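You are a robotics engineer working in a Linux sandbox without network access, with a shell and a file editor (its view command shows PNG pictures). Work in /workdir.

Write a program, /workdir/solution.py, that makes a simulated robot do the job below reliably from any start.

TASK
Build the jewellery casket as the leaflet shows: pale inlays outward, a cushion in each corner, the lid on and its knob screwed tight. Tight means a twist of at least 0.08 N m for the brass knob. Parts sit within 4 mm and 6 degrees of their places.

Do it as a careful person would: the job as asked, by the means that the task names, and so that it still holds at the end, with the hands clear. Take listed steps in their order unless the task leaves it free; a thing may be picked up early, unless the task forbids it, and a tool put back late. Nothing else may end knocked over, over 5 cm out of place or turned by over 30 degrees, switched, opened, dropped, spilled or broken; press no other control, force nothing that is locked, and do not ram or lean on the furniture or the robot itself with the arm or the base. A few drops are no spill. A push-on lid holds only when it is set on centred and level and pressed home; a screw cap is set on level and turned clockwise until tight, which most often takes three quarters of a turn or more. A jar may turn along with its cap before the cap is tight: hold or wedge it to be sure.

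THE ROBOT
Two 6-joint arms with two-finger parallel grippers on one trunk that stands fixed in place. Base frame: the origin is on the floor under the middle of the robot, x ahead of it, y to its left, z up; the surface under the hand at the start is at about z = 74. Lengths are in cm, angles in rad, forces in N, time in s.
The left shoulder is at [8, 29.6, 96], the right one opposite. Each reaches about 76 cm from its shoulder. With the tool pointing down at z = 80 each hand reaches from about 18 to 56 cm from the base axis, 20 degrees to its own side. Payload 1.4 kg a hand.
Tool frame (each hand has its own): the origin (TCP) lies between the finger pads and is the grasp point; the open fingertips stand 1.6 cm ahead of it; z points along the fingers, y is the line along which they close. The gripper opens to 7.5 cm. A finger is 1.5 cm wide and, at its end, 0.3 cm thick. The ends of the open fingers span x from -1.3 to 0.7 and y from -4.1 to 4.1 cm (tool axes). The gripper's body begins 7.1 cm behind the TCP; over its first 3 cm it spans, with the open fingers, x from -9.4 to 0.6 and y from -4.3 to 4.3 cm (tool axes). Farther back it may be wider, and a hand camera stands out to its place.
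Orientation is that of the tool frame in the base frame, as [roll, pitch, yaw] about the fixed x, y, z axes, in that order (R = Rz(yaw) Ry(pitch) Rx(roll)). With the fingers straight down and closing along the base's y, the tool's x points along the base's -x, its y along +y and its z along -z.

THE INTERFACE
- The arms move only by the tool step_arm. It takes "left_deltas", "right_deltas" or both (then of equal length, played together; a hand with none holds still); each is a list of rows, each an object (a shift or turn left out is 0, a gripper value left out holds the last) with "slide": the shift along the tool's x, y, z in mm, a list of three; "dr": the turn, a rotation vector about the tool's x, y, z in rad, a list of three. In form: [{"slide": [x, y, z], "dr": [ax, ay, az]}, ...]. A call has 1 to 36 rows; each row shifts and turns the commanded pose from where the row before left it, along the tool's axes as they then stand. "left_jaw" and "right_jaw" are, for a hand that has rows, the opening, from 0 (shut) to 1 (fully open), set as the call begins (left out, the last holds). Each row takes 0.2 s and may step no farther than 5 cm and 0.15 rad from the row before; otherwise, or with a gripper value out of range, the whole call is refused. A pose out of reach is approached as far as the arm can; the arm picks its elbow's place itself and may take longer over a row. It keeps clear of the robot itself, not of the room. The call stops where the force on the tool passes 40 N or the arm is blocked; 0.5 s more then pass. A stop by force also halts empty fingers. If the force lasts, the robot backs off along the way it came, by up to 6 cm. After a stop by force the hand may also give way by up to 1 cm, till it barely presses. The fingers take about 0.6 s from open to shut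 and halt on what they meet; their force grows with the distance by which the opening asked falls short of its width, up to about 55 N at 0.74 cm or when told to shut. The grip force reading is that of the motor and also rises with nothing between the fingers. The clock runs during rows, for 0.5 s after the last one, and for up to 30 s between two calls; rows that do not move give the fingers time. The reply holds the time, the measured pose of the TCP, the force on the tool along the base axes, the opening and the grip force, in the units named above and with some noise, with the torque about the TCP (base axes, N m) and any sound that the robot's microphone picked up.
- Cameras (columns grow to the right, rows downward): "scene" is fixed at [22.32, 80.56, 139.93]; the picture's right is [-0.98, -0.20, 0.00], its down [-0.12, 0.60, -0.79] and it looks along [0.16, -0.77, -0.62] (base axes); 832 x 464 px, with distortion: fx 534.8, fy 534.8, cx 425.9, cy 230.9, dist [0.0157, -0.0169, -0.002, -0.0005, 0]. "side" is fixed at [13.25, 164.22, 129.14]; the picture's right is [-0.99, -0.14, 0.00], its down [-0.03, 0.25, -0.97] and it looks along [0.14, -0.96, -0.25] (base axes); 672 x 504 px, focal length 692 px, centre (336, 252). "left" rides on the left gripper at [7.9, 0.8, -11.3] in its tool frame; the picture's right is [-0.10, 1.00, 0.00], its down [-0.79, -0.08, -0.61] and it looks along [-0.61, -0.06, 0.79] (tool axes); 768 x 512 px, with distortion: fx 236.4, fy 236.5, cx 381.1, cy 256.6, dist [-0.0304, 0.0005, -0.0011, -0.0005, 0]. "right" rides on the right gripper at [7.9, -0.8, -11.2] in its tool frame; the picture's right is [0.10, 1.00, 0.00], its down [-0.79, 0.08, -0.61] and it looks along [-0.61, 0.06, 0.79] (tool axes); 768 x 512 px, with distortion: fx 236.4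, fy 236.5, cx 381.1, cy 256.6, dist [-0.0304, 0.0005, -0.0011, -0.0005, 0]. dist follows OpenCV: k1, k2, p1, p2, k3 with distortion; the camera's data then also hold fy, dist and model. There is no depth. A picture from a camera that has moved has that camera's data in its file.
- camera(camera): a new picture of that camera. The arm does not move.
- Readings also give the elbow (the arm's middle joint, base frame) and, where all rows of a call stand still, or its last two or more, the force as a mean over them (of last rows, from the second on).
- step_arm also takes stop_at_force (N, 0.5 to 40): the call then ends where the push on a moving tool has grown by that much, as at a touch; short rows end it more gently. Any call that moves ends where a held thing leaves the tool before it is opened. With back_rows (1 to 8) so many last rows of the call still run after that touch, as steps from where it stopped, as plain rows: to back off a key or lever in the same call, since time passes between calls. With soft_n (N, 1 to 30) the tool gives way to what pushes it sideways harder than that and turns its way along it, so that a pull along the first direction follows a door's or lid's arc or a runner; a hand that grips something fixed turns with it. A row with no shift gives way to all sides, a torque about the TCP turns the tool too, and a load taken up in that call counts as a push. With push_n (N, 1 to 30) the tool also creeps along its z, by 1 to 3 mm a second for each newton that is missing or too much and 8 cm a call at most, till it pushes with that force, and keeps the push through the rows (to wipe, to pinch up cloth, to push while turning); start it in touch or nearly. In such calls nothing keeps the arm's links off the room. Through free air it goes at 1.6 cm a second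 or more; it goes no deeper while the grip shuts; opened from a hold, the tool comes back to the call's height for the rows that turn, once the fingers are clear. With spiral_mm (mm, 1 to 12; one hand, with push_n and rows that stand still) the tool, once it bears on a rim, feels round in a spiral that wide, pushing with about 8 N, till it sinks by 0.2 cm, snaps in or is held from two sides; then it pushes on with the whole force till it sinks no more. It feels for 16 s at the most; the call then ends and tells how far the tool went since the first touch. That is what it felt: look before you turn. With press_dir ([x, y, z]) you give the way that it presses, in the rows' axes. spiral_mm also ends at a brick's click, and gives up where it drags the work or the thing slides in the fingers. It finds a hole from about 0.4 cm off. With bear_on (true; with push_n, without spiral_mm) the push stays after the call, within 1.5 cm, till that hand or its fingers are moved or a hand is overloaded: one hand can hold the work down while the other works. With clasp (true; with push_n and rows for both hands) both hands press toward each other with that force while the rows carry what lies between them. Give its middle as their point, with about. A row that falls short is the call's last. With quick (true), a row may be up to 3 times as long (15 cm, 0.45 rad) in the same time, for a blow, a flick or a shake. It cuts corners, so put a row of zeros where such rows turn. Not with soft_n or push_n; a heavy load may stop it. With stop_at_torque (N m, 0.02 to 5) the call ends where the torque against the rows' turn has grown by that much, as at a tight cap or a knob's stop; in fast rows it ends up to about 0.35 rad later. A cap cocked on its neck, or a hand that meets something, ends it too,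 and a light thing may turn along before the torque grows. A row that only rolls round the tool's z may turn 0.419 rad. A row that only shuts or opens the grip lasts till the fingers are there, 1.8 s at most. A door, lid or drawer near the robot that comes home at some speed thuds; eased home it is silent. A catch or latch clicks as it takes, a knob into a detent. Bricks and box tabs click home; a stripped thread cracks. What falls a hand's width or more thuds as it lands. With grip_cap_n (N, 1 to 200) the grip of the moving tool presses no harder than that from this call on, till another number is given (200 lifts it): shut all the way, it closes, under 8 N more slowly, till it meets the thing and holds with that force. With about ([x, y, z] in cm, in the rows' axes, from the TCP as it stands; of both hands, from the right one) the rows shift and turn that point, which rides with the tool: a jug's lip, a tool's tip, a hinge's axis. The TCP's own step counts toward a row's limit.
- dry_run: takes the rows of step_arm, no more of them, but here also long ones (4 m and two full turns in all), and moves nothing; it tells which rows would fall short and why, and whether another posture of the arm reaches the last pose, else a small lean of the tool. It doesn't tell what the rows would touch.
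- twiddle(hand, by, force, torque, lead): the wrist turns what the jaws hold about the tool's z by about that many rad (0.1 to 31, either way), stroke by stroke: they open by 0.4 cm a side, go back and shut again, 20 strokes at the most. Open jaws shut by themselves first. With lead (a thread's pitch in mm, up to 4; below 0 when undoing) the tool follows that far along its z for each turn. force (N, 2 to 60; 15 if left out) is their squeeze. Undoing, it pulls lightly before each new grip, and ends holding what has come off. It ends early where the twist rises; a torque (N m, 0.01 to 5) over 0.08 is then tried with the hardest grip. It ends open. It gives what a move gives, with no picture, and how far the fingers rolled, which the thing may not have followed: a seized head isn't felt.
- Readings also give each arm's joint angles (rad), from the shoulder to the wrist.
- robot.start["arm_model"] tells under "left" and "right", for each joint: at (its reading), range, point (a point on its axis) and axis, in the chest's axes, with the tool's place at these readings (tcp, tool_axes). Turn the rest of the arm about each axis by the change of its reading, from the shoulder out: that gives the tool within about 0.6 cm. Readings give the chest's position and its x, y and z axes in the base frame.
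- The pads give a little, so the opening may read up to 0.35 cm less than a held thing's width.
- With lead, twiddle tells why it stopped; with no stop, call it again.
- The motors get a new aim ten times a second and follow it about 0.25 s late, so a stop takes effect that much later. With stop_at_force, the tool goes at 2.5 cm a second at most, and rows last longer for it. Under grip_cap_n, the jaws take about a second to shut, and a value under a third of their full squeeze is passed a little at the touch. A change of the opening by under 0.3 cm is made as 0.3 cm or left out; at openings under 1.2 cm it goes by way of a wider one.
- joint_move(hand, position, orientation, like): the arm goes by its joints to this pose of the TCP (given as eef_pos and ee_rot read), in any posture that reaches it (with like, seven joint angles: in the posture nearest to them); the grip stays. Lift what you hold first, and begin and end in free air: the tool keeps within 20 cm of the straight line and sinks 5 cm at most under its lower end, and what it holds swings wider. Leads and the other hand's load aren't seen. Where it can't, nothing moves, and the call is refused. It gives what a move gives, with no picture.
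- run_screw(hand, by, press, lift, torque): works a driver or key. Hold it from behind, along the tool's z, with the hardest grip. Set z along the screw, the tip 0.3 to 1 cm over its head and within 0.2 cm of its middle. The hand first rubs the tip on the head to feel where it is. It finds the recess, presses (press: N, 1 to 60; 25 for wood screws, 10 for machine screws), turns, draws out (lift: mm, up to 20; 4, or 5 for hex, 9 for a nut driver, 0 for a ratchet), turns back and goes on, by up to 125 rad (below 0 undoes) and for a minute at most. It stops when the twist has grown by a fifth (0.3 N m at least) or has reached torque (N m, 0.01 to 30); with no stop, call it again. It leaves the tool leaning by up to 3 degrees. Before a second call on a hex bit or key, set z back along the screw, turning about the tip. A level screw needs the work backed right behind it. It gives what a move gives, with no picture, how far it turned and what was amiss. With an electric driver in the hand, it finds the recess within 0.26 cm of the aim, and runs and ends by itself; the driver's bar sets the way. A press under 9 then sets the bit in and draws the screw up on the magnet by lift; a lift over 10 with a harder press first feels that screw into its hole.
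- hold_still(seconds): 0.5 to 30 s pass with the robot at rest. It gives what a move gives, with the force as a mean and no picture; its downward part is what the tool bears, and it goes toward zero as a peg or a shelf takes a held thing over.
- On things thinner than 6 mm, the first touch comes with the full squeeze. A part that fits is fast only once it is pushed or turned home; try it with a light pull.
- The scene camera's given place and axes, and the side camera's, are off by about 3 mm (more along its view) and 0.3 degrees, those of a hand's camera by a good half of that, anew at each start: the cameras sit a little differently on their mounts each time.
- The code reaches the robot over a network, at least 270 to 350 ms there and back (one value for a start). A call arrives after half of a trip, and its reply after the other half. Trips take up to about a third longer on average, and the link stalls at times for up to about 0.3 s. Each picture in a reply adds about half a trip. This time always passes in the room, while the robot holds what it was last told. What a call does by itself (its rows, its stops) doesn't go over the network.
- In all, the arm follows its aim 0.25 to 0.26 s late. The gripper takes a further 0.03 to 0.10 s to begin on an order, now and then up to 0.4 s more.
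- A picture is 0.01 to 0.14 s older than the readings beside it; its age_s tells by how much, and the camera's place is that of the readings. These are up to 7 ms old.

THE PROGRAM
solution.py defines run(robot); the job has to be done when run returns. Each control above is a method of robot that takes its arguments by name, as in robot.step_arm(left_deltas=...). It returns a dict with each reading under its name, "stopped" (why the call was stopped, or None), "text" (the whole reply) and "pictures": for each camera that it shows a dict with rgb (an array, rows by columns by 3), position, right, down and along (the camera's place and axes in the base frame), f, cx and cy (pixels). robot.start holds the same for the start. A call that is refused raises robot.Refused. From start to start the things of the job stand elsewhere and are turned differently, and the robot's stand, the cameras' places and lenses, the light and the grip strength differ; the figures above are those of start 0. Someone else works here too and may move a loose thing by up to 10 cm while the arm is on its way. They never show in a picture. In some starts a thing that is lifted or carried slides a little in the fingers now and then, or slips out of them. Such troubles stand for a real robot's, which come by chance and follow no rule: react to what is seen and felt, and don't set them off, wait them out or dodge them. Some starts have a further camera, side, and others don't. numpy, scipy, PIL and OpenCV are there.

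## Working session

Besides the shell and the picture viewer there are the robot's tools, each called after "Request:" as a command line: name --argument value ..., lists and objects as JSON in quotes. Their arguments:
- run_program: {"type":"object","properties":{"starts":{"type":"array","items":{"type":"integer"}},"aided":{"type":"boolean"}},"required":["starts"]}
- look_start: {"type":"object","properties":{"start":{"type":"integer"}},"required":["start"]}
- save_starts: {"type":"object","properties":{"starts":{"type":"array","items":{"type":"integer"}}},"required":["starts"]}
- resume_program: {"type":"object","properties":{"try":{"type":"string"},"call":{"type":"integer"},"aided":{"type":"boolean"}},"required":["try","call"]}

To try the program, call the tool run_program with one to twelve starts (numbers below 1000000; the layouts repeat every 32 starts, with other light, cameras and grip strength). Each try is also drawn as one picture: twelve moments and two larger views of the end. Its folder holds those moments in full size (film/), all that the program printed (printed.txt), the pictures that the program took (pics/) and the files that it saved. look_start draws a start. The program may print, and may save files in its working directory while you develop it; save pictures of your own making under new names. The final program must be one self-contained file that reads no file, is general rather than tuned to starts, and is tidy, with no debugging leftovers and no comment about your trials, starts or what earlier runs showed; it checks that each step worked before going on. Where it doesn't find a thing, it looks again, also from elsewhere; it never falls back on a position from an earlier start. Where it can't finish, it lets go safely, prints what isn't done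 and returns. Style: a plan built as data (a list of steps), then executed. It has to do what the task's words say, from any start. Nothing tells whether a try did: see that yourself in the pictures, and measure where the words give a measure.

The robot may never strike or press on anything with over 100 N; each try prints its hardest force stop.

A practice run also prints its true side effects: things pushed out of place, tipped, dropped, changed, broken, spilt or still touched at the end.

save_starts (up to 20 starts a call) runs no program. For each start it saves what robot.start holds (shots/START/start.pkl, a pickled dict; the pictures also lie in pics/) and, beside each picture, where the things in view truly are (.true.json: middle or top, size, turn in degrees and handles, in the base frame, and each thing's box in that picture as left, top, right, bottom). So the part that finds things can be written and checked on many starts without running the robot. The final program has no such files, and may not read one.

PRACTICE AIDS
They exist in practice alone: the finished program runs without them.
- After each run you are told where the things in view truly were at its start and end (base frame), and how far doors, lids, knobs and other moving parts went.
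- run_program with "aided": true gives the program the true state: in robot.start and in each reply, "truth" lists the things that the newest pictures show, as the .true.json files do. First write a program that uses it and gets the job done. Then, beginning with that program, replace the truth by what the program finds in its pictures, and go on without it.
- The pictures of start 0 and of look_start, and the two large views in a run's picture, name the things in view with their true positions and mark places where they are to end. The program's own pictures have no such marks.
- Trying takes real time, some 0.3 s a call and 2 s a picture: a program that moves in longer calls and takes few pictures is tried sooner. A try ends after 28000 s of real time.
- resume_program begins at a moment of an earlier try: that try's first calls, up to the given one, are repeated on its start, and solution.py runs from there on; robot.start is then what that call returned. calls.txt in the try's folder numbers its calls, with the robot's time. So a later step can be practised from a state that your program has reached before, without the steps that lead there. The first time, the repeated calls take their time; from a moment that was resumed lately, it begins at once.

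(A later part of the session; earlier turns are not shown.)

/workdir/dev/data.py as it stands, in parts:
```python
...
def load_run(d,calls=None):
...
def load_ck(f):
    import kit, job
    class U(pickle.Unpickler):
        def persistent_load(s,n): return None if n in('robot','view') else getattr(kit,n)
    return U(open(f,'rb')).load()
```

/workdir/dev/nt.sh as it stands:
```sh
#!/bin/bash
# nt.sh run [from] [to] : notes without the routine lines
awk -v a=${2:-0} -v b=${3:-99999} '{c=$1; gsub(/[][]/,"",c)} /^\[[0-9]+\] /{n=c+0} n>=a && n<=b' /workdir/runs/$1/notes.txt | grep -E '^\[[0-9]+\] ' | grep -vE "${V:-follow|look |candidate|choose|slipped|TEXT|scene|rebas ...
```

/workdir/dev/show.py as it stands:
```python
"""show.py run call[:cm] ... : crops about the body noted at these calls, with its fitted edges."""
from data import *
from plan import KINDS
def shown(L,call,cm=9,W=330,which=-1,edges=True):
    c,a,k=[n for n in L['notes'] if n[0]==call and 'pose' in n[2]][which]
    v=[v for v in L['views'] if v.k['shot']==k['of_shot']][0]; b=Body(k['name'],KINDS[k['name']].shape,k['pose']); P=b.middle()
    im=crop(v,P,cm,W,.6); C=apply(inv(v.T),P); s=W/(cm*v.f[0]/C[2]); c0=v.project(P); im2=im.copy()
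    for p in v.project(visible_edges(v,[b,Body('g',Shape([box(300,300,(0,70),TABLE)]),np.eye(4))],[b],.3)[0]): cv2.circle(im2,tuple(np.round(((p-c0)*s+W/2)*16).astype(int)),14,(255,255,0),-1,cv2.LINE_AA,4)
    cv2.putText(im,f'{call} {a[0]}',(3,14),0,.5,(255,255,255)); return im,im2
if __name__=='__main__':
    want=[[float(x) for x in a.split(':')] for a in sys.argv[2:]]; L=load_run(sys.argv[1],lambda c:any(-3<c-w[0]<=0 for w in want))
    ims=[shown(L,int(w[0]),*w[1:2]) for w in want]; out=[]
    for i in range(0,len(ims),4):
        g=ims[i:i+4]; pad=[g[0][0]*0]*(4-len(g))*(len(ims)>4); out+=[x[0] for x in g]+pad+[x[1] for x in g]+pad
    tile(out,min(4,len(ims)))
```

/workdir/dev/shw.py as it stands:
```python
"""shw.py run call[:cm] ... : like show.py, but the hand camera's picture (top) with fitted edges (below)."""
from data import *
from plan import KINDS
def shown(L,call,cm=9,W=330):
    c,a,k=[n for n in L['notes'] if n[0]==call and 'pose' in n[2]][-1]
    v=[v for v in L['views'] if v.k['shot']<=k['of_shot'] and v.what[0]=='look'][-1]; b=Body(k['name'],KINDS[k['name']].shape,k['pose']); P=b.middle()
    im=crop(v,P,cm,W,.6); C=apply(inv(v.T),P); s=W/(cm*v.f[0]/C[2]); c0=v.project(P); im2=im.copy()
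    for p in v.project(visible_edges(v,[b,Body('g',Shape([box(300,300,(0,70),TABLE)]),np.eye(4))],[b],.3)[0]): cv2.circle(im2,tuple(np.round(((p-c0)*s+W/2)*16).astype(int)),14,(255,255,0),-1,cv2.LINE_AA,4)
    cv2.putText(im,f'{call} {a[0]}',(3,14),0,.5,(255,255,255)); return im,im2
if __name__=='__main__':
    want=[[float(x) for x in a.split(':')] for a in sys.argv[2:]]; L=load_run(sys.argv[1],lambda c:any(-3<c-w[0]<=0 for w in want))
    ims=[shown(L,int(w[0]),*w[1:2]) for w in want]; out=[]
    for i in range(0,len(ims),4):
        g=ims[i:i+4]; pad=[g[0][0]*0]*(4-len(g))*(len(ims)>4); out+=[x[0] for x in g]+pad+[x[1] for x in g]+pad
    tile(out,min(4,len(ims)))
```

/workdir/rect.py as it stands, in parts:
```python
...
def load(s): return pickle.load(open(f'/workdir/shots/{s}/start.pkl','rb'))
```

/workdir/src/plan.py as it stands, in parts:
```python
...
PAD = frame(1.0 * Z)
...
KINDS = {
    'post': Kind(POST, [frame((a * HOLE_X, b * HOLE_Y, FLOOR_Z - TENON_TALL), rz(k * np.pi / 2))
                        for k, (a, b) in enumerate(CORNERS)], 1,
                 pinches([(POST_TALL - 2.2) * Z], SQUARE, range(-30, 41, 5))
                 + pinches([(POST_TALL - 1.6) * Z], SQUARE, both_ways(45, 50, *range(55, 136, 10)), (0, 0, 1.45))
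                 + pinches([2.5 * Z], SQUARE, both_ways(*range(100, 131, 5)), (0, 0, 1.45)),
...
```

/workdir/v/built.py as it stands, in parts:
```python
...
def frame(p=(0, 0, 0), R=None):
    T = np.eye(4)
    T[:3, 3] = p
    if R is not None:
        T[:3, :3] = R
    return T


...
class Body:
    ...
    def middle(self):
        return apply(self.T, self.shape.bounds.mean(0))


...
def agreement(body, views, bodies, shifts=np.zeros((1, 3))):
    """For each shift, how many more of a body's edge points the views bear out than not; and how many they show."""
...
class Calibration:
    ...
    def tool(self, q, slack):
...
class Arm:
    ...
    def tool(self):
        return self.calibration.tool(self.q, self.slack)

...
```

```bash
cd /workdir/dev; ./nt.sh 031_start2018 765 860 | grep -v -E "jaw|pushed|nudged" | head -40; python shw.py 031_start2018 733:16 741:16 754:16 2>&1 | tail -3
```

```text
[765] landed wish [0.1 0.09 0.01] seen [-1.08 -2.28 -6.63 -1.79 0.76 0.07] read [-0.78 -2.08 -5.95]
[766] sink 3.163 4.371 [9.3 -2.9 4.6]
[767] sunk 3 43.65 [-0.17 -0.03 43.65 0.45 -0.05 -0.11]
[771] held 17.478 58 [0.03 -0.11 0.01 0.02 0.11 -0.03] gain -0.867 [-0.89 0.17 -1.17]
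[771] aim post [-0.5 0.25 -0.25 -0.01] -0.145
[775] landed wish [0.1 0.09 0.01] seen [-0.53 -2.2 -8.04 -1.98 0.66 0.04] read [-0.58 -1.83 -8.12]
[776] sink 2.964 4.318 [8.5 -3.2 5.5]
[777] sunk 4 43.41 [-0.35 -1.61 43.41 0.01 -0.01 -0.02]
[781] held 15.148 56 [-0.06 -0.1 0.04 -0.01 0.03 0.] gain 0.868 [-1.16 0.26 -4.34]
[781] aim post [-0.6 0.24 -0.21 -0.06] -0.172
[785] landed wish [0.1 0.09 0.01] seen [-0.38 -1.88 -7.29 -1.57 0.54 -0.02] read [-0.3 -1.62 -7.39]
[786] sink 3.0 4.317 [8.2 -4.3 4.5]
[787] sunk 5 43.457 [0.21 0.03 43.46 0.28 -0.13 -0.01]
[788] TROUBLE the short panel does not go in
[793] held 21.684 54 [-0.01 -0.07 -0.02 0.01 0.04 -0.02] gain 3.965 [-1.06 -0. -1.22]
[804] left short panel 0.358 93 [-0.98 -1.11 -0.06 0.04 -0.02 -0.63] gain 2.922 [-1.38 -0.42 -0.01 0.86 0.31 -0.62]
[804] CHECKPOINT short panel
[804] move left [34.43 20.63 77.59] [45.01 15.69 76.7] True 0.0 tool [0. -10. -0.27]
[808] inspect short panel True 0.34 0 49 [-0.08 0.03 -0. -0.01 0. 0.09]
[810] inspect short panel True 0.298 0 45 [0.02 0.02 -0. -0.02 0. -0.06]
[818] held 23.196 53 [-0.15 -0.32 0.26 -0.13 -0.08 -0.27] gain 1.16 [0.67 0.14 -1.78]
[822] held 23.701 57 [-0. -0.01 -0.05 -0.06 -0.06 -0.01] gain 0.201 [0.37 0.04 -0.76]
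[822] insert short panel lean 0.0 q [-0.36 0.68 1.06 1.3 0.06 -0.27]
[825] held 20.815 54 [-0. -0.02 -0. 0.03 -0.02 -0.02] gain 3.092 [0.53 0.03 -1.47]
[825] aim post [-0.61 0.26 -0.18 -0.13] -0.22
[829] landed wish [-0.03 0.02 -0.02] seen [-0.57 -1.59 -5.98 -1.5 0.56 -0.02] read [-0.57 -1.74 -6.14]
[830] sink 3.125 3.17 [10.5 -4.3 -0.5]
[831] sink 1.77 1.853 [2.1 -0.3 3.1]
[832] sink 0.453 0.604 [-0.2 -0.5 2.7]
[833] sink -0.45 -0.033 [0.2 -0.2 6.]
[834] sunk 0 -0.308 [-0.59 0.19 -0.31 -0.01 0.12 0.07]
[840] left short panel 0.285 66 [-0.62 -0.11 -0.01 0.07 -0.02 -0.21] gain 2.831 [-2. -0.6 1.6 0.33 0.04 1.04]
[840] CHECKPOINT short panel
[840] move left [44.88 32.19 77.6] [44.93 -0.31 76.7] True 0.0 tool [0. -20. -0.27]
[845] inspect short panel True 0.343 0 38 [0.05 0.17 -0. 0. 0.01 -0.12]
[847] inspect short panel True 0.152 0 35 [0.07 0.16 -0. -0. 0.04 0.01]
[855] held 17.433 62 [-0.51 -0.27 -0.12 -0.01 -0.01 -0.31] gain 0.482 [-0.15 -0.8 -1.4]
[859] held 16.862 57 [0.18 -0.07 0.24 0.04 -0.13 0.19] gain 1.045 [0.87 -0.07 -1.27]
[859] insert short panel lean 0.0 q [-0.69 0.9 0.67 1.35 0.22 -0.58]
```

View /workdir/v/a.png

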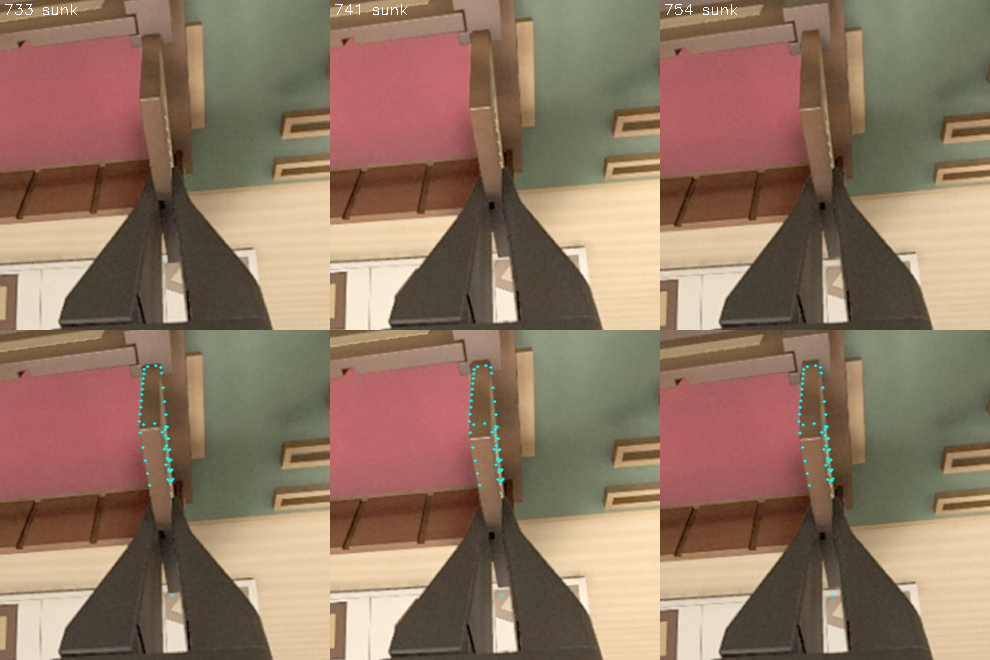

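```bash
cd /workdir/dev; cat > land.py <<'E'
from data import *
from plan import KINDS
import re
rows=[]
for d in sorted(glob.glob(f'/workdir/runs/{sys.argv[1]}_*')):
    N=pickle.load(open(d+'/log.pkl','rb'))['notes']; slid=0
    for i,(c,a,k) in enumerate(N):
        if a[0]=='move': slid=0; n=0
        if a[0]=='EVENT' and a[1]=='slid': slid+=a[5][2]
        if a[0]=='landed' and a[1]=='wish':
            seen=a[4]; name=k['name']; half=KINDS[name].shape.bounds[1,1]
            nxt=[x for x in N[i+1:i+25]]; pushed=next(x[1][1] for x in nxt if x[1][0]=='pushed'); j=next(j for j,x in enumerate(nxt) if x[1][0]=='pushed')
            left=nxt[j+1][1][2] if nxt[j+1][1][0]=='sunk' else None
            rows.append((name,d[-4:],c,n,slid,seen,seen[2]+abs(seen[3])/57.3*half*10,pushed,left)); n+=1
pickle.dump(rows,open('/workdir/v/land.pkl','wb'))
for name in sys.argv[2:]:
    print(name)
    for r in sorted([r for r in rows if r[0]==name and r[3]<6],key=lambda r:r[6]):
        print(f' {r[1]} {r[2]} n{r[3]} s{r[4]:.0f} xy {r[5][0]:.1f} {r[5][1]:.1f} z {r[5][2]:.1f} rx {r[5][3]:.1f} hi {r[6]:.1f} push {r[7]:.1f}', '-' if r[8] is None else f'L{r[8]:.0f}')
E
python land.py 031 "long panel" "short panel"
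```

```text
Traceback (most recent call last):
  File "/workdir/dev/land.py", line 10, in <module>
    if a[0]=='landed' and a[1]=='wish':
                          ^^^^^^^^^^^^
ValueError: The truth value of an array with more than one element is ambiguous. Use a.any() or a.all()
```

```bash
cd /workdir/dev; sed -i "s/if a\[0\]=='landed' and a\[1\]=='wish':/if a[0]=='landed' and isinstance(a[1],str):/" land.py; python land.py 031 "long panel" "short panel"
```

```text
long panel
 2037 844 n0 s-2 xy 0.8 0.1 z -8.2 rx -0.4 hi -7.7 push 0.0 L-3
 2026 512 n1 s0 xy -2.0 1.4 z -8.2 rx 0.8 hi -7.1 push 0.0 L1
 2023 672 n1 s-4 xy -2.2 1.3 z -7.1 rx -0.3 hi -6.7 push 0.0 L-3
 2037 882 n0 s0 xy -2.1 1.2 z -7.3 rx 0.5 hi -6.7 push 0.0 L0
 2026 467 n0 s0 xy 3.2 -0.6 z -6.9 rx -0.5 hi -6.2 push 0.0 L1
 2017 318 n0 s0 xy 1.9 -1.0 z -6.5 rx -0.3 hi -6.1 push 0.0 L-0
 2016 1524 n4 s-1 xy -1.4 0.7 z -7.5 rx 1.2 hi -6.0 push 0.0 L39
 2027 549 n0 s0 xy -1.8 2.1 z -7.0 rx 0.9 hi -5.8 push 0.0 L0
 2023 475 n3 s-3 xy 1.2 -0.3 z -6.0 rx 0.3 hi -5.5 push 0.0 L2
 2023 446 n0 s-3 xy 1.9 -1.0 z -6.3 rx -0.7 hi -5.4 push 0.0 L2
 2023 488 n4 s-3 xy 2.2 -0.7 z -5.8 rx -0.3 hi -5.4 push 0.0 L2
 2016 1534 n5 s-1 xy -0.2 0.2 z -6.6 rx 1.0 hi -5.4 push 0.0 L39
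 2016 1579 n0 s0 xy -2.3 1.7 z -6.6 rx 1.0 hi -5.3 push 0.0 L1
 2018 643 n1 s0 xy 0.8 -1.4 z -5.8 rx -0.6 hi -5.1 push 0.0 L-0
 2023 624 n0 s0 xy 1.2 -0.3 z -5.4 rx -0.4 hi -4.9 push 0.0 L-1
 2016 1514 n3 s0 xy -1.1 1.2 z -6.5 rx 1.5 hi -4.6 push 0.0 L39
 2018 693 n1 s-4 xy -1.2 0.7 z -5.8 rx 1.1 hi -4.3 push 0.0 L-4
 2027 505 n4 s-5 xy -0.8 0.4 z -5.4 rx 0.9 hi -4.2 push 0.0 L46
 2027 424 n0 s0 xy 0.9 -0.5 z -4.9 rx -0.6 hi -4.2 push 0.0 L-0
 2027 482 n2 s-5 xy -1.2 1.0 z -5.5 rx 1.0 hi -4.1 push 0.0 L46
 2027 491 n3 s-5 xy -0.2 1.0 z -5.6 rx 1.2 hi -4.1 push 0.0 L46
 2027 469 n1 s-5 xy -0.6 0.7 z -5.2 rx 0.8 hi -4.1 push 0.0 L46
 2027 460 n0 s-5 xy -1.0 0.8 z -4.7 rx 0.6 hi -4.0 push 0.0 L45
 2025 869 n1 s0 xy 0.3 -1.5 z -4.2 rx -0.7 hi -3.4 push 0.0 L-0
 2017 359 n0 s0 xy -0.6 1.5 z -4.7 rx 1.0 hi -3.4 push 0.0 L0
 2016 1477 n0 s0 xy -1.1 1.0 z -3.9 rx 0.8 hi -2.9 push 0.0 L46
 2016 1489 n1 s0 xy -0.7 2.0 z -4.3 rx 1.3 hi -2.7 push 0.0 L47
 2023 664 n0 s-4 xy -0.8 2.3 z -4.4 rx 1.6 hi -2.3 push 0.0 L47
 2016 910 n4 s0 xy -0.3 -0.9 z -2.1 rx -0.0 hi -2.1 push 0.5 -
 2016 916 n5 s0 xy -0.1 -0.8 z -2.0 rx 0.0 hi -2.0 push 0.4 -
 2016 1501 n2 s0 xy 0.1 1.2 z -2.1 rx -0.6 hi -1.4 push 5.6 L39
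 2018 682 n0 s-4 xy -1.5 1.2 z -3.0 rx 1.3 hi -1.3 push 0.0 L45
 2016 886 n0 s0 xy 0.4 -0.7 z -1.6 rx -0.2 hi -1.3 push 0.5 -
 2022 602 n5 s0 xy -0.4 -2.0 z -1.3 rx 0.1 hi -1.2 push 0.7 -
 2016 905 n3 s0 xy 0.6 0.3 z -1.5 rx 0.3 hi -1.2 push 0.6 -
 2016 891 n1 s0 xy 0.2 0.5 z -1.2 rx 0.2 hi -0.9 push 0.1 -
 2016 899 n2 s0 xy 0.3 0.7 z -1.3 rx 0.3 hi -0.8 push 0.5 -
 2022 589 n3 s0 xy -0.3 -2.7 z -1.2 rx -0.3 hi -0.8 push 1.6 -
 2022 684 n5 s0 xy -0.0 0.1 z -0.5 rx 0.1 hi -0.4 push 0.4 -
 2022 583 n2 s0 xy -0.3 -0.9 z -0.4 rx 0.0 hi -0.3 push 0.7 -
 2025 941 n4 s0 xy 2.0 -1.1 z -0.3 rx 0.1 hi -0.2 push 0.6 -
 2025 864 n0 s0 xy 0.8 1.9 z -0.5 rx 0.3 hi -0.1 push 0.6 -
 2022 675 n3 s0 xy 0.4 0.1 z -0.4 rx 0.2 hi -0.1 push 0.5 -
 2025 906 n0 s0 xy -2.1 3.0 z -1.4 rx 1.0 hi -0.0 push 0.7 -
 2022 680 n4 s0 xy -0.1 0.2 z -0.3 rx 0.2 hi -0.0 push 0.5 -
 2022 578 n1 s0 xy 0.1 -1.4 z -0.1 rx -0.2 hi 0.1 push 0.7 -
 2018 630 n0 s0 xy 2.1 -0.5 z -0.3 rx -0.4 hi 0.1 push 0.8 -
 2025 950 n5 s0 xy 1.0 0.3 z -0.3 rx 0.4 hi 0.2 push 0.2 -
 2022 671 n2 s0 xy 0.3 0.1 z -0.1 rx 0.3 hi 0.2 push 0.3 -
 2022 569 n0 s0 xy -0.7 2.4 z 0.0 rx 0.3 hi 0.4 push 0.1 -
 2022 597 n4 s0 xy -0.9 -1.2 z 0.2 rx 0.2 hi 0.5 push 0.4 -
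 2022 663 n1 s0 xy 0.1 0.4 z 0.1 rx 0.3 hi 0.5 push 0.5 -
 2022 655 n0 s0 xy -0.5 -0.4 z 0.2 rx 0.2 hi 0.5 push 0.5 -
 2025 934 n3 s0 xy 1.3 0.1 z 0.3 rx 0.4 hi 0.8 push 1.0 -
 2025 917 n1 s0 xy -0.2 -1.3 z 0.7 rx 0.1 hi 0.8 push 0.9 -
 2026 506 n0 s0 xy 0.1 -0.5 z 0.5 rx -0.3 hi 0.9 push 1.2 -
 2025 926 n2 s0 xy 1.2 0.3 z 0.8 rx 0.5 hi 1.4 push 0.7 -
 2023 467 n2 s-3 xy -1.8 0.4 z 2.1 rx 0.5 hi 2.7 push 0.4 -
 2023 461 n1 s-3 xy -1.6 1.7 z 2.4 rx 0.4 hi 2.8 push 0.0 -
 2023 510 n5 s-3 xy -2.2 2.2 z 2.2 rx 0.5 hi 2.9 push 0.3 -
short panel
 2037 1029 n5 s-1 xy 1.4 1.4 z -8.6 rx 1.1 hi -7.6 push 0.0 L0
 2026 983 n0 s0 xy 2.1 1.1 z -8.2 rx 1.1 hi -7.2 push 0.0 L-0
 2018 775 n4 s0 xy -0.5 -2.2 z -8.0 rx -2.0 hi -6.3 push 0.0 L43
 2037 920 n0 s0 xy -1.5 -2.3 z -7.6 rx -1.8 hi -6.0 push 0.0 L-0
 2018 785 n5 s0 xy -0.4 -1.9 z -7.3 rx -1.6 hi -5.9 push 0.0 L43
 2023 786 n5 s-1 xy -0.2 1.8 z -6.4 rx 1.1 hi -5.5 push 0.0 L-1
 2026 936 n1 s0 xy -1.9 -1.7 z -6.5 rx -1.3 hi -5.3 push 0.0 L-0
 2017 395 n0 s0 xy -0.8 -2.6 z -6.5 rx -1.6 hi -5.1 push 0.0 L-0
 2017 435 n0 s0 xy 1.1 0.5 z -5.8 rx 0.8 hi -5.1 push 0.0 L0
 2022 812 n0 s-6 xy 0.0 1.8 z -5.8 rx 0.8 hi -5.1 push 0.0 L1
 2018 765 n3 s0 xy -1.1 -2.3 z -6.6 rx -1.8 hi -5.1 push 0.0 L44
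 2022 860 n1 s0 xy -0.8 -3.0 z -6.3 rx -1.6 hi -4.9 push 0.0 L0
 2025 1045 n1 s0 xy -0.5 -1.3 z -5.7 rx -1.0 hi -4.9 push 0.0 L-0
 2023 713 n0 s0 xy -0.3 -2.1 z -6.2 rx -1.7 hi -4.7 push 0.0 L-0
 2018 829 n0 s0 xy -0.6 -1.6 z -6.0 rx -1.5 hi -4.7 push 0.0 L-0
 2027 627 n0 s0 xy -0.5 -2.3 z -5.5 rx -1.4 hi -4.3 push 0.0 L0
 2018 865 n0 s0 xy 0.9 2.1 z -5.4 rx 1.4 hi -4.1 push 0.0 L-0
 2027 588 n0 s0 xy 0.5 -0.2 z -3.8 rx 0.5 hi -3.3 push 0.0 L0
 2026 606 n5 s-2 xy -0.2 -0.4 z -3.2 rx 1.1 hi -2.2 push 0.0 L47
 2026 597 n4 s-2 xy -0.2 -0.5 z -2.6 rx 0.6 hi -2.1 push 1.2 L47
 2026 586 n3 s-2 xy -0.4 -0.7 z -2.7 rx 1.0 hi -1.8 push 1.0 L47
 2025 997 n0 s0 xy 0.9 0.4 z -2.7 rx 1.0 hi -1.8 push 9.7 L0
 2026 554 n0 s-2 xy -1.6 -1.1 z -2.7 rx -1.0 hi -1.8 push 0.5 L48
 2026 574 n2 s-2 xy -0.3 0.3 z -2.4 rx 0.8 hi -1.7 push 0.9 L48
 2026 566 n1 s-2 xy 0.8 0.2 z -2.7 rx 1.2 hi -1.7 push 0.5 L47
 2037 999 n3 s-1 xy -0.4 0.2 z -1.6 rx 0.6 hi -1.0 push 0.9 -
 2018 738 n1 s0 xy -0.6 -0.1 z -1.8 rx 1.0 hi -1.0 push 2.5 L44
 2037 1018 n4 s-1 xy 2.1 3.1 z -1.9 rx 1.1 hi -0.9 push 1.0 -
 2037 990 n2 s-1 xy 0.3 1.2 z -1.3 rx 0.7 hi -0.7 push 0.7 -
 2037 984 n1 s-1 xy -0.8 0.9 z -1.2 rx 0.7 hi -0.7 push 0.9 -
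 2025 1037 n0 s0 xy -0.5 -1.6 z -1.3 rx -0.8 hi -0.6 push 1.3 -
 2018 730 n0 s0 xy -0.3 -1.5 z -1.4 rx -1.2 hi -0.4 push 1.8 L48
 2023 751 n0 s-1 xy 0.9 -0.2 z -0.6 rx 0.3 hi -0.3 push 0.5 -
 2023 761 n1 s-1 xy 0.5 -0.0 z -0.6 rx 0.4 hi -0.2 push 0.8 -
 2023 776 n4 s-1 xy -0.1 0.8 z -0.7 rx 0.6 hi -0.2 push 0.7 -
 2023 772 n3 s-1 xy -0.2 0.7 z -0.5 rx 0.6 hi -0.0 push 0.5 -
 2023 766 n2 s-1 xy -0.4 0.7 z -0.5 rx 0.6 hi 0.0 push 0.5 -
 2037 968 n0 s-1 xy 1.3 -0.3 z 0.1 rx 0.2 hi 0.3 push 0.9 -
 2026 927 n0 s0 xy 0.1 0.2 z 0.3 rx -0.4 hi 0.6 push 0.3 -
 2022 850 n0 s0 xy -0.4 0.2 z 0.2 rx -0.5 hi 0.7 push 0.4 -
 2018 751 n2 s0 xy 0.9 2.6 z 4.5 rx -0.5 hi 4.9 push 11.0 L43
```

```bash
cd /workdir/dev; cat > rot.py <<'E'
from data import *
import work
from work import *
def at(d,call):
    cks=sorted(glob.glob(f'/workdir/runs/{d}/ck*.pkl')); ck=[f for f in cks if int(f[-8:-4])<call][-1]; J=load_ck(ck)
    L=load_run(d,lambda c:call-2<=c<=call); N=L['notes']
    c,a,k=[n for n in N if n[0]==call and 'pose' in n[2]][-1]
    mv=[n for n in N if n[1][0]=='move' and n[0]<=call][-1]; side=mv[1][1]; hand=[h for h in J['hands'] if h.side==side][0]
    body=min([b for b in J['world'].bodies if b.name==k['name']],key=lambda b:np.linalg.norm(b.middle()-mv[1][2])); body.T=k['pose']; body.firm=False
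    views=L['views'][-2:]; 
    for v in views: v.tool=v.T@inv(hand.mount)
    return J['world'],hand,body,views
if __name__=='__main__':
  for a in sys.argv[1:]:
    d,call=a.split(':'); world,hand,body,views=at('031_start'+d,int(call)); T=body.T; tool=views[0].tool; out=[]
    for ang in range(-10,11,2):
        body.T=tool@PAD@frame(R=ry(ang*DEG))@inv(tool@PAD)@T
        s=[agreement(body,[v],world.bodies)[0][0] for v in views]; out.append(f'{s[0]:.0f}+{s[1]:.0f}')
    print(a,body.name,*out)
E
python rot.py 2018:727 2018:745 2018:758 2018:771 2018:825 2018:676 2018:688; for s in 2016 2026; do grep -E "heldpose" ../runs/031_start$s/notes.txt | tr -dc '0-9\n' | awk -v s=$s '(s==2016 && $1>1465 && $1<1540)||(s==2026 && $1>545 && $1<620){printf s":"$1" "}'; done
```

```text
2018:727 short panel 0+14 -0+14 -1+14 2+15 4+15 7+15 1+15 0+15 -0+15 1+25 -0+22
2018:745 short panel -5+11 -4+12 -2+13 -1+13 0+16 0+16 1+15 2+15 6+17 6+25 4+22
2018:758 short panel -4+10 -3+11 -1+14 -1+16 2+17 3+15 2+14 3+17 8+16 7+25 7+24
2018:771 short panel -5+11 -3+12 -0+14 -1+15 1+16 2+16 1+14 3+15 8+16 6+23 4+24
2018:825 short panel 1+14 -1+14 0+15 1+14 4+15 7+14 4+14 -0+15 -0+15 2+23 1+20
2018:676 long panel -6+10 -7+9 -9+8 -10+6 -11+6 -5+5 -3+5 -3+5 -3+5 -8+4 -9+3
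2018:688 long panel -10+10 -9+9 -8+8 -14+6 -11+6 -8+6 -2+5 -3+5 -9+5 -12+5 -14+5
2016:1483 2016:1508 2016:1520 2016:1530 2026:611 
```

```bash
cd /workdir/dev; c=$(grep "CHECKPOINT cross" ../runs/031_start2023/notes.txt | head -1 | tr -dc 0-9); ./nt.sh 031_start2023 $c | grep -v -E "jaw|pushed|nudged|held|sink|insert" | cut -c1-130 | head -60; python land.py 031 "cross divider" "long divider" | head -90
```

```text
[844] left long divider 0.452 129 [-0.4 1.11 0.02 -0.03 0.02 0.41] gain -6.288 [-0.46 1.55 0.75 0.04 0.3 0.42]
[844] CHECKPOINT cross divider
[844] move left [32.07 34.21 76.8] [45.16 12.3 76.7] True 0.0 tool [0. -10. -0.02]
[849] inspect cross divider True 0.072 0 24 [0.04 -0.16 0. 0. 0.07 -0.03]
[852] inspect cross divider True 0.153 0 35 [-0.03 -0.07 0. -0. -0.03 -0.07]
[867] aim long panel [-0.57 -0.3 -0.31 0.57] -0.454
[874] landed wish [-0.03 0.02 -0.02] seen [-0.84 -0.18 0.38 0.6 -0.26 -0.01] read [-0.43 0.18 -0.28]
[877] sunk 0 43.17 [-1.01 -3.92 43.17 -1.14 0.2 0.02]
[881] aim long panel [-0.46 -0.3 -0.22 0.63] -0.487
[885] landed wish [-0.01 0.06 0.] seen [0.49 2.06 -4.41 1.49 -0.45 0.07] read [0.7 1.98 -4.34]
[890] sunk 1 1.224 [-0.24 0.63 1.22 0.36 0.05 0.08]
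[896] left cross divider 0.389 59 [0.41 -0.1 0.01 0. -0. -0.37] gain 0.507 [0.01 0.62 2.88 0.85 0.02 -0.5]
[896] CHECKPOINT cross divider
[896] move left [27.77 34.21 76.8] [45.16 7.1 76.7] True 0.0 tool [0. -10. -0.02]
[901] inspect cross divider True 0.118 0 26 [0.07 0.04 0. -0. 0.19 -0.04]
[904] inspect cross divider True 0.182 0 32 [-0.05 0.08 0. -0. -0.07 -0.09]
[916] EVENT slid 10.214 44 3.882 [0.78 -0.05 -3.88 -0.03 0.05 -0.06]
[919] aim long panel [-0.09 -0.27 -0.33 0.64] -0.477
[930] landed wish [-0.03 0.02 -0.02] seen [0.4 2.68 -5.3 1.57 -0.54 -0.22] read [0.73 2.15 -5.47]
[932] sunk 0 45.95 [0.3 1.99 45.95 0.16 0.18 -0.24]
[936] aim long panel [0. -0.23 -0.3 0.67] -0.472
[939] landed wish [-0.03 0.02 -0.02] seen [0.59 0.53 -5.34 1.15 -0.77 0.05] read [0.55 0.9 -5.5]
[943] sunk 1 12.505 [-0.23 0.16 12.51 0.04 0.02 0.05]
[948] aim long panel [0.06 -0.17 -0.43 0.73] -0.475
[955] landed wish [-0.03 0.02 -0.02] seen [0.36 0.64 -5.64 1.18 -0.75 -0.08] read [0.51 0.91 -5.88]
[959] sunk 2 12.496 [-0.31 -0.15 12.5 0.1 -0.01 -0.06]
[964] aim long panel [0.12 -0.12 -0.46 0.77] -0.469
[976] landed wish [-0.13 -0.14 -0.03] seen [-0.25 0.71 -5.69 1.29 -0.58 0.01] read [-0.2 0.63 -5.79]
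[980] sunk 3 12.476 [-0.04 -0.18 12.48 0.12 -0.15 0.04]
[985] aim long panel [0.19 -0.1 -0.41 0.78] -0.46
[988] landed wish [-0.13 -0.14 -0.03] seen [0.29 0.22 -6.32 1.11 -0.81 -0.07] read [0.32 0.45 -6.27]
[992] sunk 4 12.524 [-0.41 -0.03 12.52 0.21 -0.09 -0.05]
[994] TROUBLE the cross divider does not go in
[1008] left cross divider 0.385 74 [-1.11 0.08 0.01 0.02 0. 0.22] gain 12.559 [-2.38 0.19 1.07 -0.15 0.24 0.27]
[1008] CHECKPOINT cross divider
[1008] move left [44.55 23.21 76.8] [45.16 7.1 76.7] True 0.0 tool [0. -10. -0.02]
[1012] inspect cross divider True 0.322 0 30 [0.06 0.1 0. 0.23 0. -0.03]
[1015] inspect cross divider True 0.329 0 40 [-0.04 0.13 0. -0.07 0. -0.01]
[1027] EVENT slid 12.006 49 4.184 [1.08 -0.08 -3.98 0.03 0.06 0.05]
[1030] aim long panel [0.22 -0.07 -0.66 0.8] -0.45
[1033] landed wish [-0.03 0.02 -0.02] seen [0.47 2.05 -5.36 1.63 -0.88 -0.39] read [0.83 1.75 -5.37]
[1035] sunk 0 46.07 [0.35 1.69 46.07 0.03 0.06 -0.36]
[1039] aim long panel [0.26 -0.06 -0.67 0.84] -0.471
[1050] landed wish [-0.03 0.02 -0.02] seen [1.02 0.14 -4.88 1.2 -1.1 0.14] read [0.73 0.45 -5.29]
[1052] sunk 1 46.636 [0.24 -0.32 46.64 -0.45 0.01 -0.48]
[1063] landed wish [-0.03 0.02 -0.02] seen [0.67 -0.43 -2.93 -1.18 0.38 0.22] read [0.32 0.04 -3.5]
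[1067] sunk 2 12.632 [-0.39 -0.69 12.63 -0.17 0.01 -0.09]
[1072] aim long panel [0.13 -0.01 -1.59 0.91] -0.478
[1079] landed wish [-0.03 0.02 -0.02] seen [-0.55 -0.09 -4.66 1.35 -0.7 0.01] read [-0.31 0.24 -4.89]
[1081] sunk 3 46.941 [-0.81 -0.77 46.94 -0.6 0.41 -0.07]
[1093] landed wish [0.04 0.11 -0.02] seen [-0.51 0.59 -2.83 -0.85 0.62 -0.17] read [0.18 0.72 -3.43]
[1096] sunk 4 47.202 [-0.76 -1.82 47.2 -0.84 0.32 -0.11]
[1108] landed wish [0.1 0.09 0.01] seen [-0.45 0.29 -3.35 -0.32 0.2 -0.01] read [-0.08 0.61 -4.03]
[1110] sunk 5 46.56 [-0.55 0.32 46.56 -0.31 0.24 -0.04]
[1113] EVENT slid 15.559 45 4.837 [0.87 -0.06 -0.89 -0.02 -0.09 0.04]
[1113] aim long panel [0.15 -0.02 -0.58 0.9] -0.482
[1118] landed wish [0.12 -0.13 0.02] seen [0.75 -0.2 -5.43 1.03 -0.93 0.17] read [0.91 0.49 -5.36]
[1120] sunk 6 45.949 [0.06 -0.73 45.95 -0.58 0.12 -0.2]
[1124] aim long panel [0.13 -0.04 -0.5 0.93] -0.505
[1129] landed wish [0.1 0.09 0.01] seen [0.01 0.6 -5.86 1.37 -0.83 -0.06] read [0.46 0.88 -6.01]
cross divider
 2026 1172 n0 s0 xy 2.1 2.2 z -10.1 rx 1.7 hi -8.4 push 0.0 L-1
 2027 944 n0 s-3 xy 0.2 0.7 z -9.1 rx 0.9 hi -8.2 push 0.0 L14
 2023 1238 n4 s-6 xy 0.6 0.8 z -7.1 rx 1.3 hi -5.8 push 0.0 L44
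 2027 957 n1 s-3 xy 0.3 1.5 z -7.4 rx 1.8 hi -5.8 push 0.0 L-3
 2023 1702 n4 s-4 xy 0.6 0.9 z -6.6 rx 1.3 hi -5.4 push 0.0 L12
 2037 1161 n0 s-2 xy 0.6 2.0 z -6.4 rx 1.1 hi -5.3 push 0.0 L-1
 2023 1410 n3 s-5 xy 0.7 1.1 z -6.3 rx 1.1 hi -5.3 push 0.0 L45
 2023 988 n4 s-4 xy 0.3 0.2 z -6.3 rx 1.1 hi -5.3 push 0.0 L13
 2023 1382 n0 s-5 xy 1.0 1.5 z -6.4 rx 1.2 hi -5.2 push 0.0 L45
 2023 1194 n0 s-5 xy 1.1 1.7 z -6.3 rx 1.3 hi -5.1 push 0.0 L45
 2023 1203 n1 s-5 xy -0.1 0.7 z -6.1 rx 1.2 hi -4.9 push 0.0 L45
 2025 1159 n0 s0 xy 0.6 1.3 z -5.9 rx 1.0 hi -4.9 push 0.0 L0
 2023 1225 n3 s-6 xy 0.6 0.6 z -6.2 rx 1.4 hi -4.9 push 0.0 L45
 2023 1579 n2 s-5 xy 0.7 0.9 z -6.1 rx 1.3 hi -4.8 push 0.0 L45
 2023 1600 n4 s-5 xy 0.3 0.6 z -5.8 rx 1.1 hi -4.8 push 0.0 L46
 2023 1663 n1 s-4 xy -0.9 0.1 z -5.8 rx 1.2 hi -4.7 push 0.0 L12
 2023 1302 n1 s-5 xy -0.2 1.6 z -6.3 rx 1.8 hi -4.6 push 0.0 L45
 2023 1494 n2 s-4 xy 0.1 -0.2 z -5.6 rx 1.1 hi -4.5 push 0.0 L46
 2027 765 n4 s-5 xy -0.2 1.4 z -6.0 rx 1.5 hi -4.5 push 0.0 L46
 2023 955 n2 s-4 xy 0.4 0.6 z -5.6 rx 1.2 hi -4.5 push 0.0 L12
 2023 1326 n3 s-5 xy -0.5 1.0 z -5.8 rx 1.4 hi -4.5 push 0.0 L46
 2023 976 n3 s-4 xy -0.2 0.7 z -5.7 rx 1.3 hi -4.5 push 0.0 L12
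 2023 1480 n1 s-4 xy -0.1 1.4 z -5.9 rx 1.5 hi -4.5 push 0.0 L45
 2027 750 n3 s-5 xy 0.7 0.2 z -5.5 rx 1.1 hi -4.5 push 0.0 L46
 2023 1471 n0 s-4 xy 1.7 1.1 z -5.3 rx 0.9 hi -4.4 push 0.0 L45
 2023 1591 n3 s-5 xy 0.2 0.3 z -5.4 rx 1.1 hi -4.4 push 0.0 L46
 2025 1122 n0 s0 xy 0.7 1.5 z -5.4 rx 1.1 hi -4.3 push 0.0 L0
 2023 1335 n4 s-5 xy 0.6 0.1 z -5.5 rx 1.2 hi -4.3 push 0.0 L46
 2023 1214 n2 s-5 xy -0.2 -1.0 z -5.0 rx 0.7 hi -4.3 push 0.0 L11
 2023 1311 n2 s-5 xy 0.6 0.6 z -5.1 rx 0.9 hi -4.2 push 0.0 L46
 2023 939 n1 s-4 xy 0.6 0.5 z -5.3 rx 1.1 hi -4.2 push 0.0 L13
 2023 1654 n0 s-4 xy 1.8 1.1 z -5.4 rx 1.2 hi -4.2 push 0.0 L46
 2023 1504 n3 s-4 xy -0.2 0.7 z -5.4 rx 1.2 hi -4.2 push 0.0 L46
 2023 1689 n3 s-4 xy -0.0 0.3 z -5.3 rx 1.2 hi -4.2 push 0.0 L12
 2027 819 n0 s-5 xy 1.4 0.2 z -5.3 rx 1.2 hi -4.1 push 0.0 L46
 2027 846 n2 s-5 xy 0.1 1.3 z -5.4 rx 1.3 hi -4.1 push 0.0 L46
 2027 834 n1 s-5 xy -0.7 1.8 z -5.6 rx 1.5 hi -4.1 push 0.0 L46
 2023 1401 n2 s-5 xy 0.2 0.6 z -5.1 rx 1.1 hi -4.1 push 0.0 L45
 2023 930 n0 s-4 xy 0.4 2.7 z -5.3 rx 1.6 hi -3.8 push 0.0 L46
 2023 1033 n0 s-4 xy 0.5 2.1 z -5.4 rx 1.6 hi -3.8 push 0.0 L46
 2027 876 n4 s-5 xy -0.2 0.8 z -4.9 rx 1.2 hi -3.8 push 0.0 L47
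 2027 736 n2 s-5 xy -0.5 1.7 z -5.5 rx 1.8 hi -3.8 push 0.0 L46
 2018 944 n0 s0 xy 0.9 1.0 z -4.8 rx 1.1 hi -3.8 push 0.0 L-0
 2023 1561 n0 s-4 xy 1.3 1.8 z -5.2 rx 1.5 hi -3.8 push 0.0 L46
 2023 1518 n4 s-4 xy 0.8 -0.2 z -4.8 rx 1.1 hi -3.7 push 0.0 L46
 2023 1050 n1 s-4 xy 1.0 0.1 z -4.9 rx 1.2 hi -3.7 push 0.0 L47
 2027 721 n1 s-4 xy 0.2 1.2 z -4.8 rx 1.2 hi -3.7 push 0.0 L46
 2018 981 n0 s0 xy 1.2 1.0 z -4.5 rx 1.0 hi -3.6 push 0.0 L0
 2023 1281 n0 s-5 xy 0.5 0.8 z -4.3 rx 0.9 hi -3.4 push 0.0 L45
 2023 1079 n3 s-4 xy -0.5 -0.1 z -4.7 rx 1.3 hi -3.4 push 0.0 L47
 2017 558 n0 s0 xy 0.4 1.0 z -4.3 rx 1.1 hi -3.3 push 0.0 L-0
 2023 1420 n4 s-5 xy 0.3 -0.2 z -3.9 rx 0.9 hi -3.0 push 0.0 L45
 2023 1108 n5 s-4 xy -0.5 0.3 z -3.4 rx -0.3 hi -3.0 push 0.0 L47
 2023 885 n1 s0 xy 0.5 2.1 z -4.4 rx 1.5 hi -3.0 push 0.0 L1
 2023 1675 n2 s-4 xy 0.3 0.4 z -4.0 rx 1.1 hi -3.0 push 0.0 L12
 2023 1570 n1 s-5 xy -0.5 0.3 z -4.0 rx 1.1 hi -2.9 push 0.0 L45
 2027 888 n5 s-5 xy -0.5 0.7 z -3.3 rx -0.6 hi -2.8 push 0.0 L47
 2027 997 n0 s-2 xy 0.6 0.8 z -3.5 rx 1.1 hi -2.4 push 0.0 L-2
 2027 863 n3 s-5 xy 0.6 -1.0 z -3.0 rx 0.7 hi -2.4 push 0.0 L46
 2023 1391 n1 s-5 xy -1.1 -0.2 z -3.4 rx 1.2 hi -2.2 push 0.0 L45
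 2023 1093 n4 s-4 xy -0.5 0.6 z -2.8 rx -0.8 hi -2.0 push 0.8 L47
 2023 1063 n2 s-4 xy 0.7 -0.4 z -2.9 rx -1.2 hi -1.8 push 16.2 L13
 2022 1039 n4 s-1 xy -0.5 0.3 z -2.4 rx 0.8 hi -1.6 push 0.9 L-0
 2026 1129 n1 s0 xy 1.4 0.3 z -2.6 rx 1.0 hi -1.6 push 11.9 L-1
 2027 708 n0 s-4 xy 1.0 0.2 z -2.4 rx 0.9 hi -1.6 push 0.9 L46
 2037 1125 n3 s-2 xy 0.3 0.3 z -1.9 rx -0.6 hi -1.3 push 15.9 L-1
 2022 1018 n2 s-1 xy 0.5 0.8 z -2.1 rx 0.9 hi -1.3 push 11.9 L33
 2037 1121 n2 s-2 xy 0.4 0.2 z -1.8 rx -0.7 hi -1.1 push 0.9 -
 2017 520 n0 s0 xy 0.3 0.2 z -1.6 rx 0.6 hi -1.1 push 11.0 L-0
 2037 1108 n0 s-2 xy 0.3 0.3 z -1.9 rx 0.9 hi -1.0 push 1.5 L48
 2022 1028 n3 s-1 xy -0.1 -0.2 z -1.6 rx 0.7 hi -0.9 push 2.1 L46
 2037 1116 n1 s-2 xy 0.7 0.7 z -1.2 rx -0.7 hi -0.5 push 1.1 -
 2022 994 n0 s-1 xy 0.7 -0.3 z -0.9 rx 0.6 hi -0.4 push 1.2 -
 2022 1004 n1 s-1 xy 0.6 -0.1 z -0.8 rx 0.6 hi -0.2 push 1.6 -
 2022 953 n0 s0 xy -0.2 -1.0 z -0.1 rx 0.4 hi 0.3 push 12.8 L0
 2023 874 n0 s0 xy -0.8 -0.2 z 0.4 rx 0.6 hi 1.0 push 2.7 L43
 2026 1120 n0 s0 xy -1.1 0.6 z 0.1 rx 0.9 hi 1.0 push 1.0 -
long divider
 2025 1084 n0 s0 xy -1.3 1.4 z -8.7 rx 0.9 hi -7.5 push 0.0 L0
 2018 903 n0 s0 xy -0.7 1.7 z -8.3 rx 1.2 hi -6.7 push 0.0 L0
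 2017 480 n0 s0 xy -0.8 0.7 z -7.7 rx 0.8 hi -6.6 push 0.0 L0
 2027 667 n0 s0 xy -1.2 2.4 z -7.1 rx 1.0 hi -5.6 push 0.0 L1
 2037 1069 n0 s-3 xy -0.2 2.2 z -4.3 rx 0.7 hi -3.4 push 0.0 L-2
 2023 833 n0 s0 xy -0.7 1.3 z -4.7 rx 1.1 hi -3.3 push 0.0 L0
 2026 1070 n5 s-2 xy 1.7 -0.4 z -2.4 rx 0.2 hi -2.1 push 8.0 L-1
 2026 1039 n2 s-2 xy -1.3 -0.6 z -1.7 rx 0.5 hi -1.0 push 2.1 L46
 2022 898 n0 s0 xy -0.4 -0.0 z -1.5 rx 0.4 hi -1.0 push 11.9 L-0
 2026 1033 n1 s-2 xy -0.3 -0.4 z -1.5 rx 0.6 hi -0.7 push 1.2 -
 2026 1020 n0 s-2 xy -0.7 0.1 z -1.2 rx 0.7 hi -0.2 push 0.8 -
```

```bash
cd /workdir/dev; for s in 2016 2018 2020 2025 2037 2022 2040 2043; do echo == $s; grep -E "inspect post" ../runs/031_start$s/notes.txt | sed -E 's/ +/ /g; s/\[ /[/g; s/ \]/]/g' | awk '{y=$NF; gsub(/\]/,"",y); if (y>20||y<-20||$6<0.1) print}' | cut -c1-110 | head -14; done
```

```text
== 2016
[39] inspect post True 0.334 0.349 63 [0.01 0.26 -0.02 0.02 -0.04 -0.04]
[42] inspect post True 0.252 0.002 69 [-0.19 -0.3 -0.02 0.21 -0.21 -91.39]
[49] inspect post True 0.406 0.021 100 [0.19 0.15 -0.01 0.09 -0.06 -89.48]
[57] inspect post True 0.382 0.449 62 [0.66 0.41 -0. -0.01 -0. -1.67]
[143] inspect post True 0.337 0.397 59 [-0.19 -0.06 -0.05 -0.07 0.13 90.19]
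[492] inspect post True 0.201 0.591 70 [-0.13 0.38 -0. -0. 0.02 -1.54]
[495] inspect post True 0.268 0.604 69 [0.06 0.1 -0.01 0.01 -0.01 -0.15]
[812] inspect post True 0.156 0.404 64 [-4. -4.3 11.09 -0.17 0.21 90.89]
[819] inspect post True 0.206 0.605 66 [3.69 4.19 -10.98 -0.03 0.03 -0.31]
[822] inspect post True 0.069 0.577 63 [-0. 0.46 -0.02 0.03 -0.02 -0.52]
== 2018
[37] inspect post True 0.395 0.095 84 [0.21 -0.2 0.02 -0.1 0.06 0.71]
[39] inspect post True 0.32 0.003 58 [-0.49 -0.05 0.04 -0.14 0.1 87.75]
[55] inspect post True 0.404 0.267 80 [-0.65 -0.08 0.07 -0.06 0.05 -0.17]
[57] inspect post True 0.326 0.004 58 [0.24 -0.39 -0. -0.03 0.26 89.88]
[73] inspect post True 0.395 0.134 80 [-0.62 -0.04 0.01 0.01 -0.03 -0.38]
[75] inspect post True 0.356 0.004 71 [0.19 -0.08 0.05 -0.04 0.19 90.48]
[91] inspect post True 0.326 0.131 49 [-0.75 -0.21 -0.04 -0. -0.03 -1.11]
[93] inspect post True 0.351 0.004 60 [0.37 -0.65 -0.01 -0.05 0.16 88.58]
[109] inspect post True 0.399 0.217 80 [-0.4 -0.39 -0.01 -0.01 -0.02 -1.03]
[111] inspect post True 0.345 0.005 74 [0.22 -0.09 0.05 -0.13 0.27 90.77]
[127] inspect post True 0.333 0.121 49 [-0.48 -0.34 0.03 -0.01 -0.02 -0.64]
[129] inspect post True 0.359 0.005 73 [0.39 -0.3 0.02 -0.11 0.31 90.38]
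[147] inspect post True 0.304 0.003 59 [0.57 -0.72 -0.04 -0.05 0.31 88.99]
[163] inspect post True 0.369 0.061 83 [-0.6 -0.38 0.04 -0.03 0.01 -0.81]
== 2020
[37] inspect post True 0.383 0.068 60 [0.63 0.17 0.04 0.04 0.07 -0.11]
[39] inspect post True 0.418 0.091 80 [0.1 0.07 0.14 -0.03 0.06 0.02]
[245] inspect post True 0.401 0.051 61 [0.38 0.21 -0.05 0.04 -0.02 3.22]
[277] inspect post False -0.09 0.007 51 [13.37 -12.89 -0.01 0.01 -0.01 -25.43]
[314] inspect post True 0.345 0.0 55 [-0.52 -0.01 0.21 -0.26 -0.1 -0.37]
[317] inspect post True 0.263 0.0 48 [-0.11 -0.29 -0.56 0.47 0.03 0.3]
[344] inspect post True 0.318 0.05 67 [-0.34 -0.85 -0.76 -0.27 179.88 -0.36]
[350] inspect post True 0.396 0.027 53 [0.01 -0.31 -0.07 -0.01 -0.01 1.07]
[352] inspect post True 0.402 0.0 61 [0.1 -0.32 -0.22 0.03 -0.02 0.21]
[1614] inspect post True 0.414 0.095 63 [-0.05 0.37 0.1 -0.33 -0.47 0.08]
[1617] inspect post True 0.242 0.233 64 [0.41 -1.08 0.2 0.07 89.64 -0.89]
[1623] inspect post True 0.354 0.001 62 [-0.52 1.49 -0.31 0.51 0.58 0.3]
[1626] inspect post True 0.243 0.202 57 [0.27 0.42 0.71 0.55 0.07 -0.06]
[1668] inspect post True 0.2 0.0 57 [-0.24 0.42 -0.43 -0.79 -0.91 -0.58]
== 2025
[39] inspect post False -0.018 0.0 103 [0.01 75.88 1.4 174.89 -9.63 -30.15]
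[74] inspect post True 0.309 0.514 66 [0.39 -0.07 -0.11 -0.04 -0.03 -1.22]
[76] inspect post True 0.265 0.465 65 [0.19 -0.31 -0.1 -0.06 -0.01 -1.02]
[147] inspect post False 0.029 0.0 91 [-1.36 74.99 4.48 -176.69 -4.05 33.87]
[184] inspect post True 0.035 0.0 46 [-7.04 81.46 5.18 -11.54 9.38 -175.27]
[189] inspect post False -0.087 0.0 87 [0.42 4.71 0.51 16.81 -178.15 -9.58]
[226] inspect post False -0.061 0.0 75 [0.82 67.4 -1.45 -177.58 4.5 6.7]
[232] inspect post True 0.368 0.586 59 [-0.13 -0.29 0.01 0.02 -0.01 -0.6]
[305] inspect post True 0.423 0.536 68 [-0.15 0.09 0.01 0.02 -0.01 -0.18]
[386] inspect post True 0.054 0.0 14 [13.14 11.85 -0.07 -0.01 0. 2.69]
[391] inspect post True 0.05 0.0 2 [7.5 9. -0.02 0. 0. 0.]
[393] inspect post True 0.092 0.059 26 [-12.83 10.31 0.05 0.04 0. 86.21]
[398] inspect post True 0.065 0.168 26 [-3. 9. -0.05 0.01 0. 22.5]
[403] inspect post True 0.113 0.025 26 [3.84 -5.09 0.01 -0.02 -0. -23.16]
== 2037
[88] inspect post True 0.367 0.0 74 [0.04 0.4 -0.66 1.4 0.08 -0.36]
[91] inspect post True 0.217 0.0 76 [0.6 -0.64 0.27 -0.13 -0.84 0.42]
[133] inspect post True 0.335 0.126 68 [0.3 -0.04 1.47 0.01 0.45 -0.27]
[136] inspect post True 0.375 0.194 86 [-0.14 1.42 -0.31 0.27 0.84 -0.02]
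[168] inspect post False -0.047 0.128 63 [-5.02 -14.2 -2.97 -0.59 0.07 -105.48]
[205] inspect post True 0.42 0.023 68 [0.06 -1.21 0.59 2.77 -90.09 0.33]
[210] inspect post True 0.414 0.098 62 [-0.31 1.63 -1. 0.39 0. 0.02]
[213] inspect post True 0.411 0.026 64 [-0.35 1.5 0.23 0.13 -0.02 0.03]
[243] inspect post True 0.363 0.237 67 [-0.03 -0.17 -0. 0.02 -0.02 -0.46]
[245] inspect post True 0.284 0.01 65 [-0.01 0.01 -0.04 0.09 -0.08 -90.24]
[525] inspect post True 0.381 0.261 64 [-0.36 0.14 -0.03 0.02 -0.04 -0.91]
[569] inspect post True 0.406 0.496 65 [-0.39 0.03 -0.01 -0.02 -0. -0.23]
[571] inspect post True 0.456 0.39 106 [-0.07 -0.17 -0.02 0.04 -0.02 -0.77]
[647] inspect post True 0.186 0.0 66 [0.51 -0.47 -0.97 1.33 0.53 0.7]
== 2022
[38] inspect post True 0.162 0.0 83 [1.25 0.31 -1.28 -2.64 -3.14 -0.85]
[41] inspect post False 0.018 0.0 111 [1.86 -0.31 -0.89 -0.08 -1.62 0.01]
[79] inspect post True 0.237 0.0 79 [0.31 0.16 -0.19 0.31 -1.18 0.25]
[82] inspect post True 0.164 0.0 63 [1.16 0.09 -0.93 -0.51 -0.67 -0.34]
[153] inspect post True 0.374 0.714 52 [0.1 0.29 -0.05 0.02 0.01 -0.35]
[198] inspect post True 0.411 0.594 59 [-0.01 0.19 -0.07 0.13 -0.06 -0.3]
[282] inspect post True 0.413 0.654 65 [-0.16 -0.15 -0. 0.01 -0. -0.08]
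[498] inspect post True 0.411 0.69 65 [-0.21 0.18 0.01 0.05 -0.01 -0.11]
[500] inspect post True 0.409 0.497 63 [-0.13 0.06 0.01 0.03 -0.03 -0.02]
== 2040
[39] inspect post True 0.367 0.462 53 [-0.21 -0.13 0.01 -0.02 -0.01 -0.47]
[85] inspect post True 0.375 0.502 67 [-0.01 -0.01 0. -0. -0. -0.1]
[128] inspect post True 0.437 0.06 108 [0.24 -0.26 -0.01 0. 0.04 0.86]
== 2043
[40] inspect post True 0.281 0.346 66 [-0.04 -0.09 0. -0.01 0.02 -0.58]
```

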